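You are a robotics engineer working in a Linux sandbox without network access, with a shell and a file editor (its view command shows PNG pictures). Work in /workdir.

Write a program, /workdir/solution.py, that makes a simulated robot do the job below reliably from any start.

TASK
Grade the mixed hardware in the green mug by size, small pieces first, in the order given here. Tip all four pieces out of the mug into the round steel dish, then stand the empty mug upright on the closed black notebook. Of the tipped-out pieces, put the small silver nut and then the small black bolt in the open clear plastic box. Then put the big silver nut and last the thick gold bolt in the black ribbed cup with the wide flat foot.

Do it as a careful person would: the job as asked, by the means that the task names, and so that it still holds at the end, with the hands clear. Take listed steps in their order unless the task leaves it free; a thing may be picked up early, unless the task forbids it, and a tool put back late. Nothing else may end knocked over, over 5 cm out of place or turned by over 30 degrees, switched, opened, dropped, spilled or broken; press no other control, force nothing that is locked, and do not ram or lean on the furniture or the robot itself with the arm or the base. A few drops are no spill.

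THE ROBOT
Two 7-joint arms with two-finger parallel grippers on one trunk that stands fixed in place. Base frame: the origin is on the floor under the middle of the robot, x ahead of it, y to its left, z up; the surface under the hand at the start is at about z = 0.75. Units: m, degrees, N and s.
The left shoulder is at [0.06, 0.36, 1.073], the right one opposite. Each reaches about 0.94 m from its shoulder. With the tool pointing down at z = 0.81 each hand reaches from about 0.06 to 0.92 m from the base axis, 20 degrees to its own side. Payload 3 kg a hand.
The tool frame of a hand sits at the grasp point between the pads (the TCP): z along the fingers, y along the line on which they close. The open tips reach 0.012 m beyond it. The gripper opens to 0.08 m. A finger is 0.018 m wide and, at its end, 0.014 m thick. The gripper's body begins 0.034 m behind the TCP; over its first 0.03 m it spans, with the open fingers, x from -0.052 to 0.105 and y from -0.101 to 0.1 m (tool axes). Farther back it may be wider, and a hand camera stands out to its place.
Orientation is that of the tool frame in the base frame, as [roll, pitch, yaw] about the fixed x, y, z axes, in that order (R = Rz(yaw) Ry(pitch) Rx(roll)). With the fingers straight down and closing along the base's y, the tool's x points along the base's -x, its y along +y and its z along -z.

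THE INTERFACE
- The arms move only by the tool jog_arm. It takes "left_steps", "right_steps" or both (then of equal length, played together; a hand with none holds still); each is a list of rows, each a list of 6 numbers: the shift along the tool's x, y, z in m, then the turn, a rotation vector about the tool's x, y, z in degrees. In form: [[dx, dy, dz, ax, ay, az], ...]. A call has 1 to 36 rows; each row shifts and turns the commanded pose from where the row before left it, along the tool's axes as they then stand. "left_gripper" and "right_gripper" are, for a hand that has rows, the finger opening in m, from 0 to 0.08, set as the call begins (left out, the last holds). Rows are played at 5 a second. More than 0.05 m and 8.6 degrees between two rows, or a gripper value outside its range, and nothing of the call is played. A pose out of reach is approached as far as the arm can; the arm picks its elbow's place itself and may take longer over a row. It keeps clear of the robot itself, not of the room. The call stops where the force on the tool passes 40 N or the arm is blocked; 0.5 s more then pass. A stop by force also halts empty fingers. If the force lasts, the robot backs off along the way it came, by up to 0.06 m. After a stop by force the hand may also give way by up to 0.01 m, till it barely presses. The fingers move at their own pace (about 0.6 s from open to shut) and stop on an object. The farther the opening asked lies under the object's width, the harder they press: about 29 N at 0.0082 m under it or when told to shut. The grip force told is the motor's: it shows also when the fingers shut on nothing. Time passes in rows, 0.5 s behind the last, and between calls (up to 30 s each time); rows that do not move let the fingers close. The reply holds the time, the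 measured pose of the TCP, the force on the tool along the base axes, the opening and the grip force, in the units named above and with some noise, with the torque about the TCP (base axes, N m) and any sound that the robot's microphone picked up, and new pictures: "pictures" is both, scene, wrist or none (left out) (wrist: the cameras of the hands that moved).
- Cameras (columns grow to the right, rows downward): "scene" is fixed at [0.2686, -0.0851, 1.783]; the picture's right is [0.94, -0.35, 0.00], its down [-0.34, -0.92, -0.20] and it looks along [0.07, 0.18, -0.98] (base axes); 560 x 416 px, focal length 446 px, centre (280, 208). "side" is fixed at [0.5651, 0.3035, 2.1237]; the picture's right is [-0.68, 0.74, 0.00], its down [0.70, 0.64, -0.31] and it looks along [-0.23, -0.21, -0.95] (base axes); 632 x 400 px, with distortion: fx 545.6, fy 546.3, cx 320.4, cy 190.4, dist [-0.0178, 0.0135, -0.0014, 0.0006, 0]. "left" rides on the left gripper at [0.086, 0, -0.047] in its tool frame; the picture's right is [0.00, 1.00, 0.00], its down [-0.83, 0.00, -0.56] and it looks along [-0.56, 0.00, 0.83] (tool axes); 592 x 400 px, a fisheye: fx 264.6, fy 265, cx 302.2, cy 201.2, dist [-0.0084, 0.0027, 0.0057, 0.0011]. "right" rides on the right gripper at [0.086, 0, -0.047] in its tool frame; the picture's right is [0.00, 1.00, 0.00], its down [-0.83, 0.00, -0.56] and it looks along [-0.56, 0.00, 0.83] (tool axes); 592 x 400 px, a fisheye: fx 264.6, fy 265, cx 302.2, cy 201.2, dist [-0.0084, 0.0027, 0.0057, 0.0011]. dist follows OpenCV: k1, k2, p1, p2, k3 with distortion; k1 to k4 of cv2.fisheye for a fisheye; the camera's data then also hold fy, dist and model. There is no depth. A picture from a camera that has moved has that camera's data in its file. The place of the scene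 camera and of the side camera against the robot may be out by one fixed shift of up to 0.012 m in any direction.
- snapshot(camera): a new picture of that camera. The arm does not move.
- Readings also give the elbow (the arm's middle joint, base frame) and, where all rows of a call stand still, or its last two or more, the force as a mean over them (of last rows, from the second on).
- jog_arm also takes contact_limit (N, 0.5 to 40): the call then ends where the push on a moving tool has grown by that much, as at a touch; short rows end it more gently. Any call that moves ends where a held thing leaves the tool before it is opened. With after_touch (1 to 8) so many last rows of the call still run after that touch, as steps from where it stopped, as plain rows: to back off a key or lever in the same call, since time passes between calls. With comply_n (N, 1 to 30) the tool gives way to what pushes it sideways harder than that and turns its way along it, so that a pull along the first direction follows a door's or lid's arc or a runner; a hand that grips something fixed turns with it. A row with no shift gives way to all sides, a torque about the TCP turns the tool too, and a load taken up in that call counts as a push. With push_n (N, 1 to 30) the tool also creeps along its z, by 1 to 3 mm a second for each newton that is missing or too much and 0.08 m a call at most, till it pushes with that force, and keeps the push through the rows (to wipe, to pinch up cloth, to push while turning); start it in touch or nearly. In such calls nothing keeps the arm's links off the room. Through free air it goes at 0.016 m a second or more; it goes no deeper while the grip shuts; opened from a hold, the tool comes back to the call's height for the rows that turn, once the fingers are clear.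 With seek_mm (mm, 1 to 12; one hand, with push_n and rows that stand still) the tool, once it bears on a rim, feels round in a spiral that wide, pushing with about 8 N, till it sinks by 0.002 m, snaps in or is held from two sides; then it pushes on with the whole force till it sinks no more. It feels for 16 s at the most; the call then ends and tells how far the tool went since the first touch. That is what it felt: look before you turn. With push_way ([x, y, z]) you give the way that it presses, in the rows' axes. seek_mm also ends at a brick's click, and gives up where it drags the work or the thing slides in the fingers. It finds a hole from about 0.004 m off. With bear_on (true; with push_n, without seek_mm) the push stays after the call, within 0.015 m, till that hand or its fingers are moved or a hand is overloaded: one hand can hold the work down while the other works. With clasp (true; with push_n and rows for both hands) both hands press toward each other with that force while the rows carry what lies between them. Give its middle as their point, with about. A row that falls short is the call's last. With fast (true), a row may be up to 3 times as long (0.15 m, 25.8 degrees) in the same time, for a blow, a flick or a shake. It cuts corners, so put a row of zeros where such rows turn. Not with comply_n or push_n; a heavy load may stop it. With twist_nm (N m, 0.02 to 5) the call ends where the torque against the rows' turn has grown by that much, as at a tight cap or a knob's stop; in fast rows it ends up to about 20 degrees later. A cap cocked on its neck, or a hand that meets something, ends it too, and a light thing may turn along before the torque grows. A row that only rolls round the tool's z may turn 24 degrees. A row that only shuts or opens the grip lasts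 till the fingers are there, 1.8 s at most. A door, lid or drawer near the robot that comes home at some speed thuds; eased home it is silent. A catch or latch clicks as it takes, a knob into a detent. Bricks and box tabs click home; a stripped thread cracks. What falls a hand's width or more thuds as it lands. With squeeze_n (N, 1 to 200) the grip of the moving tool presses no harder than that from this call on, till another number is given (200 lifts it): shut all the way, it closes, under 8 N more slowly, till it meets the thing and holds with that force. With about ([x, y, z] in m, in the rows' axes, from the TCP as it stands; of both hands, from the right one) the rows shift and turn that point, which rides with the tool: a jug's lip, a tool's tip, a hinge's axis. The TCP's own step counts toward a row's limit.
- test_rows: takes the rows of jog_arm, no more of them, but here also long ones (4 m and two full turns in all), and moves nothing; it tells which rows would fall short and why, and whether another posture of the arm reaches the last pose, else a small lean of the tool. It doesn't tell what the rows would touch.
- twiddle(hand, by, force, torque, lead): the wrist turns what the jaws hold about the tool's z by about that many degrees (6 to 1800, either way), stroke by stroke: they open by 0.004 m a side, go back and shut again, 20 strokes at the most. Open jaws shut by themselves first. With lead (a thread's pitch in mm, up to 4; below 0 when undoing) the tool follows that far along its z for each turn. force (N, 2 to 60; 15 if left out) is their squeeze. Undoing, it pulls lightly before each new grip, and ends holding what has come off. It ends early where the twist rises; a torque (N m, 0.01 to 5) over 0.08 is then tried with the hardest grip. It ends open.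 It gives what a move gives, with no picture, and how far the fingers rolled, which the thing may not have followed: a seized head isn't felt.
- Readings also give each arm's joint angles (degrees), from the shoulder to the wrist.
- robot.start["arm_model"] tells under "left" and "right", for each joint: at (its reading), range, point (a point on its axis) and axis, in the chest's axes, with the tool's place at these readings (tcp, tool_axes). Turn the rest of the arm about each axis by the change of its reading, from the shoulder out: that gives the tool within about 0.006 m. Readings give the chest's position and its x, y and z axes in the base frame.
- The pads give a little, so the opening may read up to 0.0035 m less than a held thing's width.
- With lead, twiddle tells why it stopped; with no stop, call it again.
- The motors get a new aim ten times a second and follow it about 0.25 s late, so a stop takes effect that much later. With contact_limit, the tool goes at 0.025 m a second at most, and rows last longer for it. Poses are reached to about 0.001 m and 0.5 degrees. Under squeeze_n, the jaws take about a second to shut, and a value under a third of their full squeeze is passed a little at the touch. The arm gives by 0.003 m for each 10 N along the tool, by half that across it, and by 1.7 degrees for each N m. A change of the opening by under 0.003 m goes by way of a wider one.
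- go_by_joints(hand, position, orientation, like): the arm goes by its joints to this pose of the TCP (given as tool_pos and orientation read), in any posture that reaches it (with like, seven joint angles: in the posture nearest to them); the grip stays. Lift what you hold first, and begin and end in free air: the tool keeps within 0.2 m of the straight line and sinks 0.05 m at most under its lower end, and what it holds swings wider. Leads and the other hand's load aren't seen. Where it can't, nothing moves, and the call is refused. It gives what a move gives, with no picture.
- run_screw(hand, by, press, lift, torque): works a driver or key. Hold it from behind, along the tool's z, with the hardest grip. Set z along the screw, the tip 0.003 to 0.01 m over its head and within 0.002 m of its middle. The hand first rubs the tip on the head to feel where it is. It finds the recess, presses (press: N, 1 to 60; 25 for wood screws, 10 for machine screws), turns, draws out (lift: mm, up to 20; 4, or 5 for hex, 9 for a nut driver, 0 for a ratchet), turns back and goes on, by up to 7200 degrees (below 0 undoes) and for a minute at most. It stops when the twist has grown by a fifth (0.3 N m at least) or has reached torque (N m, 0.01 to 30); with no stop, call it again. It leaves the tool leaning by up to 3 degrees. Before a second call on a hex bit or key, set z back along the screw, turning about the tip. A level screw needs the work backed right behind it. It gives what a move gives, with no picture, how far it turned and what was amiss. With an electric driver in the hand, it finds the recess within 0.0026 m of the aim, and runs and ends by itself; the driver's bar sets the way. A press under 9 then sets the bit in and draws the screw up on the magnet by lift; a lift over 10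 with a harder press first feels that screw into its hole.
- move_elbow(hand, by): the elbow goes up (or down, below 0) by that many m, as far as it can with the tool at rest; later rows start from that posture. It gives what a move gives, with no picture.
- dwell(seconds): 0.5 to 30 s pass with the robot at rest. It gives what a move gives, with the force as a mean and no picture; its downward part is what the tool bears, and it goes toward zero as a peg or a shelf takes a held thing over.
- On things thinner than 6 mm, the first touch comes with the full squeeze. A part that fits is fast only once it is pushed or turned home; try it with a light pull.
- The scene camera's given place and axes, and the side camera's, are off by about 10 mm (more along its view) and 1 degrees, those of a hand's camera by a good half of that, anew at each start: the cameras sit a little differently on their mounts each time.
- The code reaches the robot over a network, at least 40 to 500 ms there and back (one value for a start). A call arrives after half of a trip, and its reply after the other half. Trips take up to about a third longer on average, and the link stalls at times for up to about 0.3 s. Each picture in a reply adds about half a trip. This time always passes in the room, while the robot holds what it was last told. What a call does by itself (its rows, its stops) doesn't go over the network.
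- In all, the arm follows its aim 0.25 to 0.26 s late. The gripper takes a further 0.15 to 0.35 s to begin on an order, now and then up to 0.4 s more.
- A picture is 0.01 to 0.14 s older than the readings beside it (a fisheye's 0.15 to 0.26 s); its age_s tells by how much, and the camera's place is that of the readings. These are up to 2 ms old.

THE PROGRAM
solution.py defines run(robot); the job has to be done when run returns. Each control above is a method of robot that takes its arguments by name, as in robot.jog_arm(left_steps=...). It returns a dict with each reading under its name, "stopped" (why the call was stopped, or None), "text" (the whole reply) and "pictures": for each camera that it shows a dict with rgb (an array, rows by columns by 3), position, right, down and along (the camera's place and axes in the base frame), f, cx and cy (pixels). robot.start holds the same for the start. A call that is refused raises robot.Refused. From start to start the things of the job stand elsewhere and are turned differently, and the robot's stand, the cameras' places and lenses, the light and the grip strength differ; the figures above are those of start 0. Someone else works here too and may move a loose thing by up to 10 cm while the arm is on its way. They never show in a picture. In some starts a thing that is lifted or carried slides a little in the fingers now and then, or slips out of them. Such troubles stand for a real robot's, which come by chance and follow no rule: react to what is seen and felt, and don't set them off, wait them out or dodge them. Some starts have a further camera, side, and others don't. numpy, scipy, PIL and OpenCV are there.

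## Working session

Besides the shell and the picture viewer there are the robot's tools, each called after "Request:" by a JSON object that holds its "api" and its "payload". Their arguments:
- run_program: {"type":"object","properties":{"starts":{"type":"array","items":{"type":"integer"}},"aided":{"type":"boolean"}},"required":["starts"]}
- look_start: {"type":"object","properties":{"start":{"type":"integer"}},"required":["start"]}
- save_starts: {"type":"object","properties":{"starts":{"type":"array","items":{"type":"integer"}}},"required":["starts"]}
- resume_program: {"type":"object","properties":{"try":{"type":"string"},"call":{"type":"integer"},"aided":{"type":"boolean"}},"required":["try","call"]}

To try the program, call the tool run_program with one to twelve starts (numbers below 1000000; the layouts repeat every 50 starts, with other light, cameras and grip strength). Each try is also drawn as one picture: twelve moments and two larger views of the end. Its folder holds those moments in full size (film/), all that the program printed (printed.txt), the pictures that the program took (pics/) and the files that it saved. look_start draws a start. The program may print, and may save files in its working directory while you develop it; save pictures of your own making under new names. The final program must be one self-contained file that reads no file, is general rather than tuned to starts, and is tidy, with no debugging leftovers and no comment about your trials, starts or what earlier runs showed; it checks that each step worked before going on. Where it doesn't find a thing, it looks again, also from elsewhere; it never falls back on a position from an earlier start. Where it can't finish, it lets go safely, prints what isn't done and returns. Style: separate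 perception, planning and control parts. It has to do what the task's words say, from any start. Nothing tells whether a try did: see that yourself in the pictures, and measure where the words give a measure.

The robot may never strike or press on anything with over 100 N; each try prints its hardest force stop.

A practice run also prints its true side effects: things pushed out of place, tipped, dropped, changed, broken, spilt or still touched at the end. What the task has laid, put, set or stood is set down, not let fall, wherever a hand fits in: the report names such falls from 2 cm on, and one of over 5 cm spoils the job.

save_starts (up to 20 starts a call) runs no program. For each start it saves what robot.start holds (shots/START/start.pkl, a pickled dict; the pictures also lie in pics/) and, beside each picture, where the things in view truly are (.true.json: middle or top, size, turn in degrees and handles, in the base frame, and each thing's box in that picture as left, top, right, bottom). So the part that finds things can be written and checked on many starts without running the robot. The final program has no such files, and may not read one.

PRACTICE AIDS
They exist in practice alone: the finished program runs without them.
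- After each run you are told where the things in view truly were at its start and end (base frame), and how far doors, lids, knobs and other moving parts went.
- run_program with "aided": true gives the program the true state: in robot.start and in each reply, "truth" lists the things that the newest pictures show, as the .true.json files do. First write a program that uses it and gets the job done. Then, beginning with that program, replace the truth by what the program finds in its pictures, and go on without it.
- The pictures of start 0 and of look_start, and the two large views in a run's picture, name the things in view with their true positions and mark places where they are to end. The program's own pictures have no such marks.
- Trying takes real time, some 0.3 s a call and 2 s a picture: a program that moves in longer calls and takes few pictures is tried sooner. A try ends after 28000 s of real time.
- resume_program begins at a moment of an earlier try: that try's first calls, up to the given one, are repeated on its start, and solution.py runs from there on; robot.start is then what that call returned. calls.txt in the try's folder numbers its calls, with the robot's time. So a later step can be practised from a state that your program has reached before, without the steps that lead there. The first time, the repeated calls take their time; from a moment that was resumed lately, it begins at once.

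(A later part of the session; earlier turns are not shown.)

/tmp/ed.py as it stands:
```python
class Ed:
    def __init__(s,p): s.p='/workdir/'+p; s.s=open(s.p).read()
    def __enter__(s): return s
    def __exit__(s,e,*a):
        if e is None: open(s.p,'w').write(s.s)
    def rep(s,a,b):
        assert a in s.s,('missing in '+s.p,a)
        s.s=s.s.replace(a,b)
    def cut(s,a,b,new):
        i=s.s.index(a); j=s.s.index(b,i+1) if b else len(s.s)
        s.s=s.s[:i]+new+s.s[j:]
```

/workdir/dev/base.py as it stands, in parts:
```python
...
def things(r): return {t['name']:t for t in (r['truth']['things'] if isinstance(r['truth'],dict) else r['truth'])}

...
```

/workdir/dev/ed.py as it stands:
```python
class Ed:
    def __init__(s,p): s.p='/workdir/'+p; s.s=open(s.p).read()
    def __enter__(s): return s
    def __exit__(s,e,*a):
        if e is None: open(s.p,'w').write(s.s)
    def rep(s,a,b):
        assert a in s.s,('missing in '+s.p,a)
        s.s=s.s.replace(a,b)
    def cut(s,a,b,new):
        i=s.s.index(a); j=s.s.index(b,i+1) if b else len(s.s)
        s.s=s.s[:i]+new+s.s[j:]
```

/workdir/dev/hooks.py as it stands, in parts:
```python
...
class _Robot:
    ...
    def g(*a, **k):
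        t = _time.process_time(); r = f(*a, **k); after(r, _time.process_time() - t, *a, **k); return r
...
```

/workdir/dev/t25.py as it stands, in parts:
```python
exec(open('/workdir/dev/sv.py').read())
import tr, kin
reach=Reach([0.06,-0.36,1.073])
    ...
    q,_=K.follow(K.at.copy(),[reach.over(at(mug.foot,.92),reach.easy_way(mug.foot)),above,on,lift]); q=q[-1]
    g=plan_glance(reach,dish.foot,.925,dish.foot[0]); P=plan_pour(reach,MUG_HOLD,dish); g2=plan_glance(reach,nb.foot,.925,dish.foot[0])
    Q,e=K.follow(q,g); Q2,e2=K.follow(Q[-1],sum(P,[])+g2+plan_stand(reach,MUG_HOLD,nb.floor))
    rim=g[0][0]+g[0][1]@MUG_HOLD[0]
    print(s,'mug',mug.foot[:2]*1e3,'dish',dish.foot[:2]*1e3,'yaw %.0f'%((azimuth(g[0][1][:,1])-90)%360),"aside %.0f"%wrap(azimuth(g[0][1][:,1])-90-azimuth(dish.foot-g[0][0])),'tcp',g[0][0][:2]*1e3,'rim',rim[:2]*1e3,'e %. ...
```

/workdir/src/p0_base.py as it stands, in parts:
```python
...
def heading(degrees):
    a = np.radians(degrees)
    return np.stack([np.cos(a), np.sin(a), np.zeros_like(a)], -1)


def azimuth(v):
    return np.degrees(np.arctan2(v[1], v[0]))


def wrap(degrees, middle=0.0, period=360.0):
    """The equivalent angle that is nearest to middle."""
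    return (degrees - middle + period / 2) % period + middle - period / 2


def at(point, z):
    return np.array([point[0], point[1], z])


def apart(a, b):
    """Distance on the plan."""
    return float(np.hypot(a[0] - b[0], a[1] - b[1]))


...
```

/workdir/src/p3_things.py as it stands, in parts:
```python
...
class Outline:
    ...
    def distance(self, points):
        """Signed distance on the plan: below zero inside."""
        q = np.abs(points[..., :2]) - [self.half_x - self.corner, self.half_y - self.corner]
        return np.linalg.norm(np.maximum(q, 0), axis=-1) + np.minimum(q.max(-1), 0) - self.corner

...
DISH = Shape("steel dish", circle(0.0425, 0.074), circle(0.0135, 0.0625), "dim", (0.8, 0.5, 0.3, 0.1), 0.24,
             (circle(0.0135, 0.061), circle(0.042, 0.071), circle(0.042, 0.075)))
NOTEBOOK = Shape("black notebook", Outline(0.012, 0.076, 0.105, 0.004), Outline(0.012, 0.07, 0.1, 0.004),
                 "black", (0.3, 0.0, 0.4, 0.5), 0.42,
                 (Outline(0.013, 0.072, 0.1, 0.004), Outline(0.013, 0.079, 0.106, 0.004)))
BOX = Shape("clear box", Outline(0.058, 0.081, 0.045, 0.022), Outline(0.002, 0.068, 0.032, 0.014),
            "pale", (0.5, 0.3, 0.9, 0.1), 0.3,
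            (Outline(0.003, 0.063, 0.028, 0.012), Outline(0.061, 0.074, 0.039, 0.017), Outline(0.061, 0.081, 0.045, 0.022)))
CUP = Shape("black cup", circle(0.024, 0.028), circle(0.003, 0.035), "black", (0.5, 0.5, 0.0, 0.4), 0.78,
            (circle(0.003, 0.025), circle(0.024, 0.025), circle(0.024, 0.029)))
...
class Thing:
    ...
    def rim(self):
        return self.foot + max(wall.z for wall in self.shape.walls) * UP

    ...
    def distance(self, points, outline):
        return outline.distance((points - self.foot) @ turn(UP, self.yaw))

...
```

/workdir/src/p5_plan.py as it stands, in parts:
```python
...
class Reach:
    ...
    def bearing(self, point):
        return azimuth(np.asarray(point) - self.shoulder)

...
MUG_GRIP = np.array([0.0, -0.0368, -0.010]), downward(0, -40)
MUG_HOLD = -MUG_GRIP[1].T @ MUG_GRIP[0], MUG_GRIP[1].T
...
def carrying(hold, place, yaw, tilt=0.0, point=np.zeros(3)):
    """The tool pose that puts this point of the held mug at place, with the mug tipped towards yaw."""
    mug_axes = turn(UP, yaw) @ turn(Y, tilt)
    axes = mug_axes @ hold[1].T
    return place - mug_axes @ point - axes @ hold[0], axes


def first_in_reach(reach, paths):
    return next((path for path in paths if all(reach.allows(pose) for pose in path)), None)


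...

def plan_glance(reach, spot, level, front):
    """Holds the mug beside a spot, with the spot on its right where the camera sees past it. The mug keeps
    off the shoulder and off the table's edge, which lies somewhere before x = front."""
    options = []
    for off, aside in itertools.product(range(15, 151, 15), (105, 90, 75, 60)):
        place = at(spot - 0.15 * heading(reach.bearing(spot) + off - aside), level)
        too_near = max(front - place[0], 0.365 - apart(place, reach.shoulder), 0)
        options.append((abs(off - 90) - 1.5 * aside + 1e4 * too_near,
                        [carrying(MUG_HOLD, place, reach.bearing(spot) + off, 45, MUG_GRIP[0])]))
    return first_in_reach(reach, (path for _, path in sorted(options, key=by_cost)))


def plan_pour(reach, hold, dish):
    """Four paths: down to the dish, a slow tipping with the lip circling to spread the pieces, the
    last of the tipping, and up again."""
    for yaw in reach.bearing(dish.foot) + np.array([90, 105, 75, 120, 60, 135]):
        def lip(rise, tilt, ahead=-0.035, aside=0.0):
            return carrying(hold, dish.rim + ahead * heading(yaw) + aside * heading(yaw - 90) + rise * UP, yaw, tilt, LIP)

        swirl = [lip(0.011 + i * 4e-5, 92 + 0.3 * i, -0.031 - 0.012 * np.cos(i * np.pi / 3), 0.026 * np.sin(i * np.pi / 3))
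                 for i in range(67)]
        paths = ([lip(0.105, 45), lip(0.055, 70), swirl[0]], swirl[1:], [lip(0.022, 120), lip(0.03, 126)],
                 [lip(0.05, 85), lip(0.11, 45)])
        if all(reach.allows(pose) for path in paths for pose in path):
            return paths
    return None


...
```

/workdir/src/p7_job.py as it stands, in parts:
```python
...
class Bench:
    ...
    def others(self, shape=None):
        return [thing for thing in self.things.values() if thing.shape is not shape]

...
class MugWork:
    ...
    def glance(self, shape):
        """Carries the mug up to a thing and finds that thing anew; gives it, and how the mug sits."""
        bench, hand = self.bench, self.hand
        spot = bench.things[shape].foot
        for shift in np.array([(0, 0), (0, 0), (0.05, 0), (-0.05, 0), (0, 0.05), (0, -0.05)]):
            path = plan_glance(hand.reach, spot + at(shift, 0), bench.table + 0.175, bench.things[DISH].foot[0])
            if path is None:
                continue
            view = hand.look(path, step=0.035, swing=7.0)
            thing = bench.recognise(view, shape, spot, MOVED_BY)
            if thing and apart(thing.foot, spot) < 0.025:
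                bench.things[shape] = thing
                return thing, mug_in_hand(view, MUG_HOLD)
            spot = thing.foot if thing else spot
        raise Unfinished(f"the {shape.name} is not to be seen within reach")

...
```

```bash
cd /workdir && cat > /tmp/e.py <<'EOF'
import sys; sys.path.insert(0,'/workdir/dev')
from ed import Ed
with Ed('src/p5_plan.py') as e:
    e.cut('def plan_glance(','def plan_pour(','''def plan_glance(reach, spot, distance, level, things):
    """Holds the mug beside a spot, with the spot on its right where the camera sees past it. The mug keeps
    off the shoulder and over free table: off the things, and no nearer to the table's edge than they are."""
    front, options = min(thing.foot[0] for thing in things), []
    for off, aside in itertools.product(range(15, 151, 15), (105, 90, 75, 60)):
        place = at(spot - distance * heading(reach.bearing(spot) + off - aside), level)
        crowding = max(0.0, front - place[0], 0.365 - apart(place, reach.shoulder),
                       *(0.06 - thing.distance(place, thing.shape.top) for thing in things))
        options.append((abs(off - 90) - 1.5 * aside + 5000 * crowding,
                        [carrying(MUG_HOLD, place, reach.bearing(spot) + off, 45, MUG_GRIP[0])]))
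    return first_in_reach(reach, (path for _, path in sorted(options, key=by_cost)))


''')
with Ed('src/p7_job.py') as e:
    e.rep('''bench.table + 0.175, bench.things[DISH].foot[0])''','''shape.top.half_x + 0.08, bench.table + 0.175, bench.others())''')
with Ed('dev/t25.py') as e:
    e.rep("g=plan_glance(reach,dish.foot,.925,dish.foot[0])","nb.yaw=T['notebook']['yaw']; TH=[dish,nb]+[Thing(sh,at(T[n]['centre'],.75),T[n]['yaw'],1) for sh,n in ((BOX,'spares box'),(CUP,'ribbed end cap')) if n in T]; g=plan_glance(reach,dish.foot,.154,.925,TH)")
    e.rep("plan_glance(reach,nb.foot,.925,dish.foot[0])","plan_glance(reach,nb.foot,.156,.925,TH)")
    e.rep("'nb tcp',g2[0][0][:2]*1e3)","'clear %.0f'%(1e3*nb.distance(g[0][0],NOTEBOOK.top)),'| nb yaw %.0f aside %.0f'%((azimuth(g2[0][1][:,1])-90)%360,wrap(azimuth(g2[0][1][:,1])-90-azimuth(nb.foot-g2[0][0]))),g2[0][0][:2]*1e3,'clear %.0f'%(1e3*nb.distance(g2[0][0],NOTEBOOK.top)))")
    e.rep("'mug',mug.foot[:2]*1e3,","")
    e.rep("'rim',rim[:2]*1e3,","")
EOF
python3 /tmp/e.py; OMP_NUM_THREADS=1 python3 dev/t25.py | sed 's/\.[0-9]\{2,3\}//g' | cut -c1-150
```

```text
0 dish [370.  24.] yaw 201 aside 105 tcp [ 386 -129] e 0.0 0.2 margin 15.0 3 clear 129 | nb yaw 118 aside 105 [ 439 -115] clear 76
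1 dish [338. -16.] yaw 201 aside 90 tcp [ 393 -159] e 0.0 0.2 margin 13.0 3 clear 143 | nb yaw 111 aside 105 [ 466 -161 ] clear 72
2 dish [294.  67.] yaw 211 aside 105 tcp [337 -80] e 0.0 0.2 margin 14.0 3 clear 144 | nb yaw 116 aside 105 [ 436  -128] clear 50
3 dish [400.  67.] yaw 186 aside 105 tcp [377 -85] e 0.0 0.2 margin 18.0 3 clear 181 | nb yaw 108 aside 105 [ 480 -184.9  ] clear 80
4 dish [403. 142.] yaw 191 aside 105 tcp [391 -11] e 0.0 0.2 margin 23.0 3 clear 101 | nb yaw 118 aside 105 [ 430 -116] clear 80
5 dish [408.  41.] yaw 154 aside 105 tcp [307 -75] e 0.0 0.2 margin 12.0 3 clear 148 | nb yaw 112 aside 105 [ 405 -178] clear 50
6 dish [391.  94.] yaw 174 aside 105 tcp [335 -49 ] e 0.0 0.2 margin 17.0 3 clear 117 | nb yaw 157 aside 105 [ 446 -285] clear 61
7 dish [317. -54.] yaw 200 aside 75 tcp [ 405 -180] e 0.0 0.2 margin 13.0 3 clear 79 | nb yaw 112 aside 105 [ 432 -169] clear 51
8 dish [335.  67.] yaw 207 aside 105 tcp [367  -83] e 0.0 0.2 margin 18.0 3 clear 117 | nb yaw 123 aside 105 [433 -66] clear 50
9 dish [303. -12.] yaw 205 aside 90 tcp [ 368 -151] e 0.0 0.1 margin 11.0 3 clear 135 | nb yaw 113 aside 105 [ 425 -163 ] clear 77
10 dish [315. -98.] yaw 196 aside 75 tcp [ 393 -230] e 0.0 0.2 margin 9.0 3 clear 61 | nb yaw 107 aside 105 [ 404 -214] clear 51
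11 dish [ 340. -107.] yaw 192 aside 75 tcp [ 410 -244] e 0.0 0.2 margin 10.0 3 clear 99 | nb yaw 107 aside 105 [ 430 -205] clear 80
12 dish [308. -96.] yaw 197 aside 60 tcp [ 420 -201 ] e 0.0 0.2 margin 14.0 3 clear 70 | nb yaw 151 aside 105 [ 492 -313] clear 58
13 dish [287.  -1.] yaw 208 aside 90 tcp [ 358 -137] e 0.0 0.2 margin 10.0 3 clear 154 | nb yaw 116 aside 105 [ 432 -132] clear 79
14 dish [453.  40.] yaw 181 aside 105 tcp [ 414 -109] e 0.0 0.2 margin 22.0 3 clear 109 | nb yaw 107 aside 105 [ 474 -190] clear 51
15 dish [305. -47.] yaw 202 aside 75 tcp [ 397 -170] e 0.0 0.2 margin 13.0 3 clear 104 | nb yaw 138 aside 105 [ 433 -118] clear 62
16 dish [557.  48.] yaw 189 aside 90 tcp [ 582 -103] e 0.0 0.2 margin 50.0 3 clear 145 | nb yaw 107 aside 105 [ 647 -135] clear 74
17 dish [363. -22.] yaw 198 aside 105 tcp [ 371 -175] e 0.0 0.2 margin 9.0 3 clear 179 | nb yaw 109 aside 105 [ 471 -179] clear 80
18 dish [296. -84.] yaw 199 aside 60 tcp [ 413 -184] e 0.0 0.2 margin 14.0 3 clear 70 | nb yaw 110 aside 105 [ 431 -180] clear 51
19 dish [303. -65.] yaw 201 aside 75 tcp [ 392 -190] e 0.0 0.2 margin 11.0 3 clear 129 | nb yaw 114 aside 105 [ 447 -142] clear 77
20 dish [414.  65.] yaw 185 aside 105 tcp [387 -86] e 0.0 0.2 margin 21.0 3 clear 67 | nb yaw 177 aside 105 [ 510 -257] clear 72
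21 dish [417. 106.] yaw 173 aside 105 tcp [358 -36] e 0.0 0.2 margin 19.0 3 clear 124 | nb yaw 113 aside 105 [ 429 -162] clear 50
22 dish [341. -41.] yaw 199 aside 90 tcp [ 390 -186] e 0.0 0.1 margin 11.0 3 clear 118 | nb yaw 113 aside 105 [ 424 -161] clear 80
23 dish [360. -84.] yaw 193 aside 90 tcp [ 393 -234] e 0.0 0.1 margin 8.0 3 clear 95 | nb yaw 176 aside 105 [ 523 -258] clear 63
24 dish [321. -39.] yaw 201 aside 90 tcp [ 375 -182] e 0.0 0.2 margin 9.0 3 clear 77 | nb yaw 177 aside 105 [ 509  -258] clear 73
25 dish [ 367. -144.] yaw 185 aside 75 tcp [ 419 -288] e 0.0 0.2 margin 10.0 3 clear 94 | nb yaw 140 aside 105 [ 462 -253] clear 48
26 dish [364. -51.] yaw 195 aside 90 tcp [ 405  -199] e 0.0 0.1 margin 12.0 3 clear 115 | nb yaw 106 aside 105 [ 469 -199] clear 51
27 dish [324. -38.] yaw 201 aside 90 tcp [ 378 -182] e 0.0 0.2 margin 9.0 3 clear 154 | nb yaw 135 aside 105 [ 452 -137] clear 73
28 dish [383.  -8.] yaw 197 aside 105 tcp [ 389  -161] e 0.0 0.2 margin 13.0 3 clear 116 | nb yaw 114 aside 105 [ 456 -143] clear 49
29 dish [335.  -2.] yaw 202 aside 90 tcp [ 393 -144] e 0.0 0.2 margin 15.0 3 clear 127 | nb yaw 120 aside 105 [430 -99] clear 80
30 dish [377.  -6.] yaw 198 aside 105 tcp [ 385 -159] e 0.0 0.2 margin 12.0 3 clear 103 | nb yaw 157 aside 105 [ 512 -260] clear 70
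31 dish [284. 102.] yaw 199 aside 105 tcp [295 -51] e 0.0 0.2 margin 12.0 3 clear 209 | nb yaw 154 aside 105 [ 488  -291] clear 61
32 dish [327.  -8.] yaw 203 aside 90 tcp [ 386 -149] e 0.0 0.2 margin 14.0 3 clear 62 | nb yaw 110 aside 105 [ 400 -192] clear 51
33 dish [344.  34.] yaw 204 aside 105 tcp [ 368 -118] e 0.0 0.2 margin 14.0 3 clear 148 | nb yaw 111 aside 105 [ 435 -175] clear 78
34 dish [445. -24.] yaw 176 aside 105 tcp [ 395 -169] e 0.0 0.2 margin 13.0 3 clear 209 | nb yaw 107 aside 105 [ 524 -171] clear 80
35 dish [ 313. -118.] yaw 194 aside 60 tcp [ 419 -229] e 0.0 0.2 margin 12.0 3 clear 98 | nb yaw 107 aside 105 [ 446 -199] clear 77
36 dish [382. -33.] yaw 195 aside 105 tcp [ 383 -186] e 0.0 0.2 margin 9.0 3 clear 158 | nb yaw 114 aside 105 [ 480 -129] clear 51
37 dish [578.  73.] yaw 175 aside 105 tcp [525 -71] e 0.0 0.2 margin 44.0 3 clear 79 | nb yaw 110 aside 105 [ 553 -139] clear 50
38 dish [411.  35.] yaw 183 aside 105 tcp [ 379 -115] e 0.0 0.2 margin 16.0 3 clear 167 | nb yaw 117 aside 105 [490 -94] clear 64
39 dish [338. -27.] yaw 200 aside 90 tcp [ 391 -171 ] e 0.0 0.1 margin 12.0 3 clear 138 | nb yaw 111 aside 105 [ 452 -166] clear 77
```

```bash
cd /workdir && wc -l src/*.py && cat dev/build.py
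```

```text
   67 src/p0_base.py
   98 src/p1_view.py
   73 src/p2_mount.py
  224 src/p3_things.py
  245 src/p4_pieces.py
  329 src/p5_plan.py
  139 src/p6_control.py
  460 src/p7_job.py
 1635 total
import glob,sys
s=''.join(open(f).read() for f in sorted(glob.glob('/workdir/src/p[0-9]_*.py')))
if 'final' not in sys.argv: s+=open('/workdir/dev/hooks.py').read()
for extra in sys.argv[1:]:
    if extra.endswith('.py'): s+=open(extra).read()
open('/workdir/solution.py','w').write(s); compile(s,'solution.py','exec'); print(len(s.splitlines()),'lines')
```

```bash
cd /workdir && python3 dev/build.py && cat src/p0_base.py src/p1_view.py src/p2_mount.py
```

```text
1701 lines
"""Tip the hardware out of the mug, stand the mug on the notebook and grade the pieces by size."""
import functools
import itertools
import operator
from dataclasses import dataclass

import cv2
import numpy as np
from scipy.optimize import least_squares
from scipy.spatial.transform import Rotation

# ======================================================================================
# Geometry
# ======================================================================================

X, Y, UP = np.eye(3)
TIP = 0.012                                  # the finger tips lie this far beyond the TCP
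PALM = 0.034                                 # and the palm this far behind it
PAD_HALF = 0.009                             # half the width of a finger
FINGER = 0.014                               # its thickness at the tip
FULL_OPEN = 0.08
CAMERA = np.array([0.086, 0.0, -0.047])      # the hand camera, in the tool frame


def unit(v):
    v = np.asarray(v, float)
    return v / np.maximum(np.linalg.norm(v, axis=-1, keepdims=True), 1e-12)


def turn(axis, degrees):
    return Rotation.from_rotvec(np.multiply.outer(degrees, axis), degrees=True).as_matrix()


def heading(degrees):
    a = np.radians(degrees)
    return np.stack([np.cos(a), np.sin(a), np.zeros_like(a)], -1)


def azimuth(v):
    return np.degrees(np.arctan2(v[1], v[0]))


def wrap(degrees, middle=0.0, period=360.0):
    """The equivalent angle that is nearest to middle."""
    return (degrees - middle + period / 2) % period + middle - period / 2


def at(point, z):
    return np.array([point[0], point[1], z])


def apart(a, b):
    """Distance on the plan."""
    return float(np.hypot(a[0] - b[0], a[1] - b[1]))


def downward(yaw=0.0, pitch=0.0):
    """Fingers down with the camera behind them along yaw; pitch swings the camera up."""
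    return turn(UP, yaw) @ turn(Y, pitch) @ np.diag([-1.0, 1.0, -1.0])


def camera_pose(eye, yaw, pitch):
    """The tool pose that puts the hand camera at eye."""
    axes = downward(yaw, pitch)
    return np.asarray(eye) - axes @ CAMERA, axes


# ======================================================================================
# Perception: pictures
# ======================================================================================

def blur(image, sigma):
    return cv2.GaussianBlur(image, (0, 0), sigma)


def disc(radius):
    return cv2.getStructuringElement(cv2.MORPH_ELLIPSE, (2 * int(radius) + 1,) * 2)


def fill_hull(image, pixels, value):
    cv2.fillConvexPoly(image, cv2.convexHull(np.round(pixels).astype(np.int32)), value)


def lookup(image, pixels, mode=cv2.INTER_LINEAR):
    """The image's values at a 2-D array of pixels; zero outside."""
    return cv2.remap(image, np.ascontiguousarray(pixels, np.float32), None, mode)


def tool_pose(reply, side):
    return (np.array(reply[side + "_tool_pos"]),
            Rotation.from_euler("xyz", reply[side + "_orientation"], degrees=True).as_matrix())


class View:
    """A picture of a hand's fisheye camera, with the place that it was taken from."""

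    def __init__(self, reply, side, mount=np.zeros(6)):
        picture = reply["pictures"][side]
        self.rgb = picture["rgb"]
        self.focal = np.array([picture["f"], picture["fy"]])
        self.middle = np.array([picture["cx"], picture["cy"]])
        self.lens = np.r_[picture["dist"][::-1], 1.0]
        self.given_eye = np.array(picture["position"])
        self.given_axes = Rotation.from_matrix(
            np.c_[picture["right"], picture["down"], picture["along"]]).as_matrix()
        self.tool = tool_pose(reply, side)
        self.opening = reply[side + "_width"]
        self.remount(mount)

    def remount(self, mount):
        """Applies the camera's error on its mount: a shift and a rotation vector."""
        self.eye = self.given_eye + self.given_axes @ mount[:3]
        self.axes = self.given_axes @ Rotation.from_rotvec(mount[3:6]).as_matrix()
        rows, columns = np.indices(self.rgb.shape[:2])
        clear = (np.hypot(columns - self.middle[0], rows - self.middle[1]) < 280).astype(np.uint8)
        clear[:2] = 0
        outline = [(-0.003, 0.015), (0.017, 0.015), (0.032, -0.02), (0.032, -PALM), (-0.003, -PALM)]
        for sign in (-1, 1):
            finger = [(x, sign * (self.opening / 2 + y), z) for x in (-0.013, 0.013) for y, z in outline]
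            fill_hull(clear, self.project(self.tool[0] + finger @ self.tool[1].T), 0)
        palm = self.project(self.tool[0] + self.tool[1] @ [0.022, 0.0, -PALM])
        clear[rows > palm[1] - 8 - 0.0006 * (columns - palm[0]) ** 2] = 0
        self.clear = clear

    def project(self, points):
        local = (np.asarray(points) - self.eye) @ self.axes
        radius = np.hypot(local[..., 0], local[..., 1]) + 1e-12
        angle = np.minimum(np.arctan2(radius, local[..., 2]), 1.5)
        scale = angle * np.polyval(self.lens, angle * angle) / radius
        return local[..., :2] * scale[..., None] * self.focal + self.middle


class Sheet:
    """A view redrawn as a map of a level square: rows run along y, columns along x."""

    def __init__(self, view, middle, half, pitch):
        self.eye, self.pitch = view.eye, pitch
        self.corner = np.asarray(middle) - [half, half, 0.0]
        rows, columns = np.indices((int(round(2 * half / pitch)) + 1,) * 2)
        self.points = self.corner + pitch * np.dstack([columns, rows, 0 * rows])
        pixels = view.project(self.points)
        self.rgb = np.maximum(lookup(view.rgb.astype(np.float32), pixels, cv2.INTER_CUBIC), 0)
        self.log = np.log(self.rgb + 6)
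        self.clear = lookup(view.clear, pixels, cv2.INTER_NEAREST)
        reach = np.linalg.norm(self.points - self.eye, axis=-1)
        self.grain = reach * reach / abs(self.eye[2] - self.corner[2]) / view.focal[0]

    def pixel(self, points):
        """Where points of any height appear on the map."""
        ray = points - self.eye
        on_plane = self.eye[:2] + ray[..., :2] * ((self.corner[2] - self.eye[2]) / ray[..., 2:])
        return (on_plane - self.corner[:2]) / self.pitch

    def edges(self, faint, sigma=1.0):
        """Sharp edges as (cos, sin) of twice their direction; contrast counts up to about faint."""
        smooth = blur(self.log, sigma)
        gy, gx = np.gradient(smooth, axis=(0, 1))
        xx, yy, xy = (gx * gx).mean(2), (gy * gy).mean(2), (gx * gy).mean(2)
        strength = np.sqrt(xx + yy) + 1e-6
        around = blur(strength, 2.5 * sigma)
        field = np.dstack([yy - xx, -2 * xy]) / (strength * (around + faint * 0.25 / sigma))[..., None]
        field -= blur(field, 3.5 * sigma)
        return field * cv2.erode(self.clear, disc(3 * sigma))[..., None]


# ======================================================================================
# Perception: how a hand camera really sits on its mount
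# ======================================================================================

def grain_matches(views, table, pitch, reach, plain_only):
    """Pairs of points of the table's plane at which two views show the same patch of it."""
    half = 16
    middle = np.mean([at(view.tool[0], table) for view in views], 0)
    window = np.ones((2 * half + 1,) * 2, np.uint8)
    sheets = [Sheet(view, middle, 0.35, pitch) for view in views]
    textures, usable = [], []
    for sheet in sheets:
        bright = sheet.log.mean(2)
        textures.append(blur(bright, 1.0) - blur(bright, 5.0))
        good = cv2.erode(sheet.clear * (sheet.grain < 0.0023), window) > 0
        if plain_only:
            good &= cv2.morphologyEx(bright, cv2.MORPH_GRADIENT, window) < 0.6
        usable.append(good)
    margin = half + reach
    steps = range(margin, len(textures[0]) - margin, half)
    matches = []
    for (i, j), row, column in itertools.product(itertools.combinations(range(len(views)), 2), steps, steps):
        if not (usable[i][row, column] and usable[j][row, column]):
            continue
        patch = textures[i][row - half:row + half + 1, column - half:column + half + 1]
        area = textures[j][row - margin:row + margin + 1, column - margin:column + margin + 1]
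        likeness = cv2.matchTemplate(area, patch, cv2.TM_CCOEFF_NORMED)
        _, peak, _, (u, v) = cv2.minMaxLoc(likeness)
        if peak < 0.6 or min(u, v) < 1 or max(u, v) > 2 * reach - 1:
            continue
        n = likeness[v - 1:v + 2, u - 1:u + 2]
        mixed = (n[2, 2] - n[2, 0] - n[0, 2] + n[0, 0]) / 4
        curvature = -np.array([[n[1, 0] + n[1, 2] - 2 * peak, mixed], [mixed, n[0, 1] + n[2, 1] - 2 * peak]])
        sharpness, ways = np.linalg.eigh(curvature)
        if sharpness[0] > 1e-4:
            slope = np.array([n[1, 2] - n[1, 0], n[2, 1] - n[0, 1]]) / 2
            shift = np.clip(np.linalg.solve(curvature, slope), -1, 1) + [u - reach, v - reach]
            trust = np.maximum(sharpness - 0.25 * (1 - peak), 1e-5) / (1.03 - peak)
            point = sheets[i].points[row, column]
            matches.append((i, j, (point - views[i].eye) @ views[i].axes,
                            (point + at(shift * pitch, 0) - views[j].eye) @ views[j].axes, (ways * np.sqrt(trust)).T))
    return [np.array(column) for column in zip(*matches)]


def calibrate(views, table):
    """The mount's error and the table's height under which all views agree on the wood's grain."""
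    eyes, frames = np.array([v.given_eye for v in views]), np.array([v.given_axes for v in views])
    prior = np.r_[np.zeros(6), table]
    spread = np.array([0.008] * 3 + [0.012] * 3 + [0.005])
    guess = prior

    def on_table(x, index, rays):
        eye = eyes[index] + frames[index] @ x[:3]
        way = np.einsum("nij,nj->ni", frames[index], Rotation.from_rotvec(x[3:6]).apply(rays))
        return (eye + way * ((x[6] - eye[:, 2:]) / way[:, 2:]))[:, :2]

    for pitch, reach, plain_only, noise in ((0.002, 18, False, 0.003), (0.001, 8, True, 0.001), (0.001, 4, True, 0.0004)):
        matches = grain_matches(views, guess[6], pitch, reach, plain_only)
        if not matches:
            break
        i, j, first, second, weights = matches

        def misfit(x, scale):
            gaps = np.einsum("nij,nj->ni", weights, on_table(x, i, first) - on_table(x, j, second))
            return np.r_[gaps.ravel() / scale, (x - prior) / spread]

        for scale in (4 * noise, 2 * noise, noise):
            guess = least_squares(misfit, guess, loss="cauchy", x_scale=spread, args=(scale,)).x
        for view in views:
            view.remount(guess)
    return guess[:6], guess[6]
```

```bash
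cd /workdir && cat src/p3_things.py
```

```text
# ======================================================================================
# Perception: mug, dish, notebook, box and cup
# ======================================================================================

@dataclass(frozen=True)
class Outline:
    """A level rectangle with round corners (or a circle), at a height over the thing's foot."""
    z: float
    half_x: float
    half_y: float
    corner: float

    def distance(self, points):
        """Signed distance on the plan: below zero inside."""
        q = np.abs(points[..., :2]) - [self.half_x - self.corner, self.half_y - self.corner]
        return np.linalg.norm(np.maximum(q, 0), axis=-1) + np.minimum(q.max(-1), 0) - self.corner

    def points(self, count):
        ways = heading(np.arange(0.01, 360, 7.5))
        loop = np.sign(ways) * [self.half_x - self.corner, self.half_y - self.corner, 0] + self.corner * ways
        loop = np.vstack([loop, loop[:1]]) + self.z * UP
        run = np.r_[0, np.cumsum(np.linalg.norm(np.diff(loop, axis=0), axis=1))]
        return np.stack([np.interp(np.arange(count) * run[-1] / count, run, column) for column in loop.T], 1)


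def circle(z, radius):
    return Outline(z, radius, radius, radius)


@dataclass(frozen=True)
class Shape:
    """How a thing looks and what room it takes."""
    name: str
    top: Outline
    base: Outline
    tint: str
    weights: tuple      # of the cues: top edge, base edge, step of the tint at the top, tint in the base
    enough: float       # the least score that counts as seen
    walls: tuple        # outlines from the floor's edge up over the rim

    def skin(self):
        """Points on its walls and rim."""
        loops = [wall.points(150) for wall in self.walls]
        return np.vstack([np.linspace(low, high, 2 + int(np.linalg.norm(high - low, axis=1).max() / 0.004)).reshape(-1, 3)
                          for low, high in zip(loops, loops[1:])])


MUG = Shape("green mug", circle(0.095, 0.0378), circle(0.03, 0.039), "green", (0.7, 0.0, 0.0, 0.6), 0.22,
            (circle(0.006, 0.032), circle(0.095, 0.035), circle(0.095, 0.04), circle(0.088, 0.078)))
DISH = Shape("steel dish", circle(0.0425, 0.074), circle(0.0135, 0.0625), "dim", (0.8, 0.5, 0.3, 0.1), 0.24,
             (circle(0.0135, 0.061), circle(0.042, 0.071), circle(0.042, 0.075)))
NOTEBOOK = Shape("black notebook", Outline(0.012, 0.076, 0.105, 0.004), Outline(0.012, 0.07, 0.1, 0.004),
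                 "black", (0.3, 0.0, 0.4, 0.5), 0.42,
                 (Outline(0.013, 0.072, 0.1, 0.004), Outline(0.013, 0.079, 0.106, 0.004)))
BOX = Shape("clear box", Outline(0.058, 0.081, 0.045, 0.022), Outline(0.002, 0.068, 0.032, 0.014),
            "pale", (0.5, 0.3, 0.9, 0.1), 0.3,
            (Outline(0.003, 0.063, 0.028, 0.012), Outline(0.061, 0.074, 0.039, 0.017), Outline(0.061, 0.081, 0.045, 0.022)))
CUP = Shape("black cup", circle(0.024, 0.028), circle(0.003, 0.035), "black", (0.5, 0.5, 0.0, 0.4), 0.78,
            (circle(0.003, 0.025), circle(0.024, 0.025), circle(0.024, 0.029)))
PATCH = Shape("table", circle(0.0, 0.075), circle(0.0, 0.075), "", (), 0.0, (circle(0.0, 0.07),))


@dataclass
class Thing:
    shape: Shape
    foot: np.ndarray
    yaw: float
    score: float

    @property
    def rim(self):
        return self.foot + max(wall.z for wall in self.shape.walls) * UP

    @property
    def floor(self):
        return self.foot + self.shape.walls[0].z * UP

    def distance(self, points, outline):
        return outline.distance((points - self.foot) @ turn(UP, self.yaw))

    def holds(self, point, margin=0.0):
        return self.distance(point, self.shape.top) < -margin

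    def cloud(self):
        return self.foot + self.shape.skin @ turn(UP, self.yaw).T


@functools.lru_cache(maxsize=32)
def tint_map(view, tint):
    """How green, black, dim or pale each pixel is beside the wood, which fills most of a picture."""
    log = np.log(blur(view.rgb.astype(np.float32), 1.0) + 6)
    seen = log[view.clear > 0][::7]
    woody = seen[seen.mean(1) > np.percentile(seen.mean(1), 55)]
    red, green, blue = np.moveaxis(log - np.median(woody, 0), 2, 0)
    if tint == "green":
        return np.clip((green - np.maximum(red, blue)) / 0.3 - 0.5, 0, 1)
    if tint == "black":
        return np.clip(-green / 0.4 - 2.0, 0, 1) * (green - red < 0.6)
    if tint == "dim":
        return np.clip(-green / 0.7, 0, 1) * (green > -1.5)
    return np.clip((blue - red + 0.05) / 0.17, 0, 1.3) * (green > -0.6) * (blue - red < 0.35)


def level_cues(views, shape, middle, span, pitch):
    """Edges and tint on the levels of the shape's two outlines, averaged over the views."""
    cues = np.zeros((2, 2 * span + 1, 2 * span + 1, 4), np.float32)
    for view in views:
        sheet = Sheet(view, middle + shape.top.z * UP, span * pitch, pitch)
        weight = (sheet.clear / (1 + (sheet.grain / 0.0018) ** 4)).astype(np.float32)
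        pixels = view.project(sheet.points)
        if shape is not MUG:
            weight *= 1 - cv2.dilate(lookup(tint_map(view, "green"), pixels), disc(0.003 / pitch))
        tint = lookup(tint_map(view, shape.tint), pixels)
        layer = np.dstack([sheet.edges(0.1, 1.2), tint, np.ones_like(tint)]) * weight[..., None]
        cues[0] += layer
        cues[1] += lookup(layer, sheet.pixel(sheet.points + (shape.base.z - shape.top.z) * UP))
    return cues / (cues[..., 3:] + 0.2)


def match_shape(views, shape, middle, reach, pitch, yaws, taken=()):
    """The place within reach of middle, on its level, where the shape's outlines and tint fit best."""
    size = int((np.hypot(shape.top.half_x, shape.top.half_y) + 0.01) / pitch)
    span = int(reach / pitch) + size
    grid = pitch * np.dstack(np.meshgrid(np.arange(-span, span + 1), np.arange(-span, span + 1), 0))
    stencil = grid[span - size:span + size + 1, span - size:span + size + 1]
    top, base = level_cues(views, shape, middle, span, pitch)
    free = np.ones(grid.shape[:2], bool)
    for thing in taken:
        free &= thing.distance(middle + grid, thing.shape.top) > 0.02

    def mean(image, where):
        return cv2.filter2D(image, -1, where / np.abs(where).sum())

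    def edge(cue, distance):
        band = np.exp(-0.5 * (distance / (0.6 * pitch)) ** 2)
        normal = 2 * np.arctan2(*np.gradient(distance))
        return -sum(cv2.filter2D(cue[..., i], -1, band * wave(normal) / band.sum())
                    for i, wave in enumerate((np.cos, np.sin)))

    best = Thing(shape, middle, 0.0, -1.0)
    for yaw in yaws:
        above, below = (outline.distance(stencil @ turn(UP, yaw)) for outline in (shape.top, shape.base))
        inner, outer = np.abs(above + 0.0035) < 0.0035, np.abs(above - 0.0035) < 0.0035
        seen = [mean(top[..., 3], band) for band in (inner, outer)]
        step = (mean(top[..., 2], inner) / (seen[0] + 0.01) - mean(top[..., 2], outer) / (seen[1] + 0.01)) * seen[1]
        cues = edge(top, above), edge(base, below), step, mean(base[..., 2], below < 0)
        score = sum(weight * cue for weight, cue in zip(shape.weights, cues)) * free
        _, peak, _, (u, v) = cv2.minMaxLoc(score[size:-size, size:-size])
        if peak > best.score:
            best = Thing(shape, middle + grid[v + size, u + size], yaw, peak)
    return best


def best_match(views, shape, middle, reach, yaws, enough, taken=()):
    """Matches a shape first coarsely and then finely; None if it fits too poorly."""
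    round_ = shape.top.corner == shape.top.half_x
    rough = match_shape(views, shape, middle, reach, 0.002, [0.0] if round_ else yaws, taken)
    if rough.score < enough:
        return None
    yaws = [0.0] if round_ else rough.yaw + np.arange(-6, 6.1, 2.0)
    fine = match_shape(views, shape, rough.foot, 0.016 if shape is DISH else 0.005, 0.0008, yaws)
    fine.score = rough.score
    return fine


def find_thing(views, shape, middle, reach, taken=()):
    """Finds a thing whose foot is level with middle and within reach of it; None if unseen."""
    return best_match(views, shape, middle, reach, np.arange(0, 180, 7.5), shape.enough, taken)


def find_again(views, thing):
    """A known thing as fresh views show it; None if it no longer stands there."""
    seen = best_match(views, thing.shape, thing.foot, 0.025, [thing.yaw], 0.4 * thing.shape.enough)
    return seen if seen and apart(seen.foot, thing.foot) < 0.012 else None


def handle_side(views, mug):
    """The azimuth at which the handle stands out from the mug."""
    angles = np.arange(0, 360, 3.0)
    loop = np.array([(0.052, 0.081), (0.060, 0.081), (0.067, 0.075), (0.072, 0.066), (0.073, 0.055)])
    points = mug.foot + heading(angles)[:, None] * loop[:, :1] + loop[:, 1:] * UP
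    body = np.vstack([at(mug.foot, z) + 0.041 * heading(angles) for z in (mug.foot[2], mug.rim[2])])
    votes = 0.0
    for view in views:
        green = (tint_map(view, "green") - 0.3) * view.clear
        fill_hull(green, view.project(body), 0)
        votes = votes + lookup(green, view.project(points)).mean(1)
    return angles[np.argmax(sum(np.roll(votes, k) for k in range(-2, 3)))]


def best_silhouette(view, poses):
    """Which of these poses of the mug covers the picture's green best, and how well."""
    green = (tint_map(view, "green") - 0.5) * view.clear
    ring = MUG.base.corner * heading(np.arange(0, 360, 10.0))
    body = np.vstack([ring - 0.002 * UP, ring - 0.083 * UP, 0.87 * ring - MUG.top.z * UP])
    fits = []
    for rim, axes in poses:
        cover = np.zeros_like(view.clear)
        fill_hull(cover, view.project(rim + body @ axes.T), 1)
        inside = green[(cover & view.clear) > 0]
        fits.append((inside.sum(), inside.sum() / (0.5 * inside.size + 1)))
    best = int(np.argmax([total for total, _ in fits]))
    return best, fits[best][1]


def mug_in_hand(view, hold):
    """The held mug's pose in the tool frame: it may have pivoted or slid between the pads."""
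    holds = [(turn(Y, pivot) @ (hold[0] - slide * hold[1][:, 2]), turn(Y, pivot) @ hold[1])
             for pivot in np.arange(-40, 41, 2.0) for slide in np.arange(-4, 9, 2) / 1000]
    place, axes = view.tool
    best, share = best_silhouette(view, [(place + axes @ rim, axes @ own) for rim, own in holds])
    return holds[best] if share > 0.6 else hold


def is_there(view, thing):
    """Whether a single low view bears out the place of a thing; the mug is seen from its side."""
    if thing.shape is not MUG:
        return match_shape([view], thing.shape, thing.foot, 0.004, 0.002, [thing.yaw]).score > 0.6 * thing.shape.enough
    shifts = 0.002 * np.array([(x, y, 0) for x in range(-6, 7) for y in range(-6, 7)])
    best, share = best_silhouette(view, [(thing.rim + shift, np.eye(3)) for shift in shifts])
    return share > 0.6 and np.linalg.norm(shifts[best]) < 0.008
```

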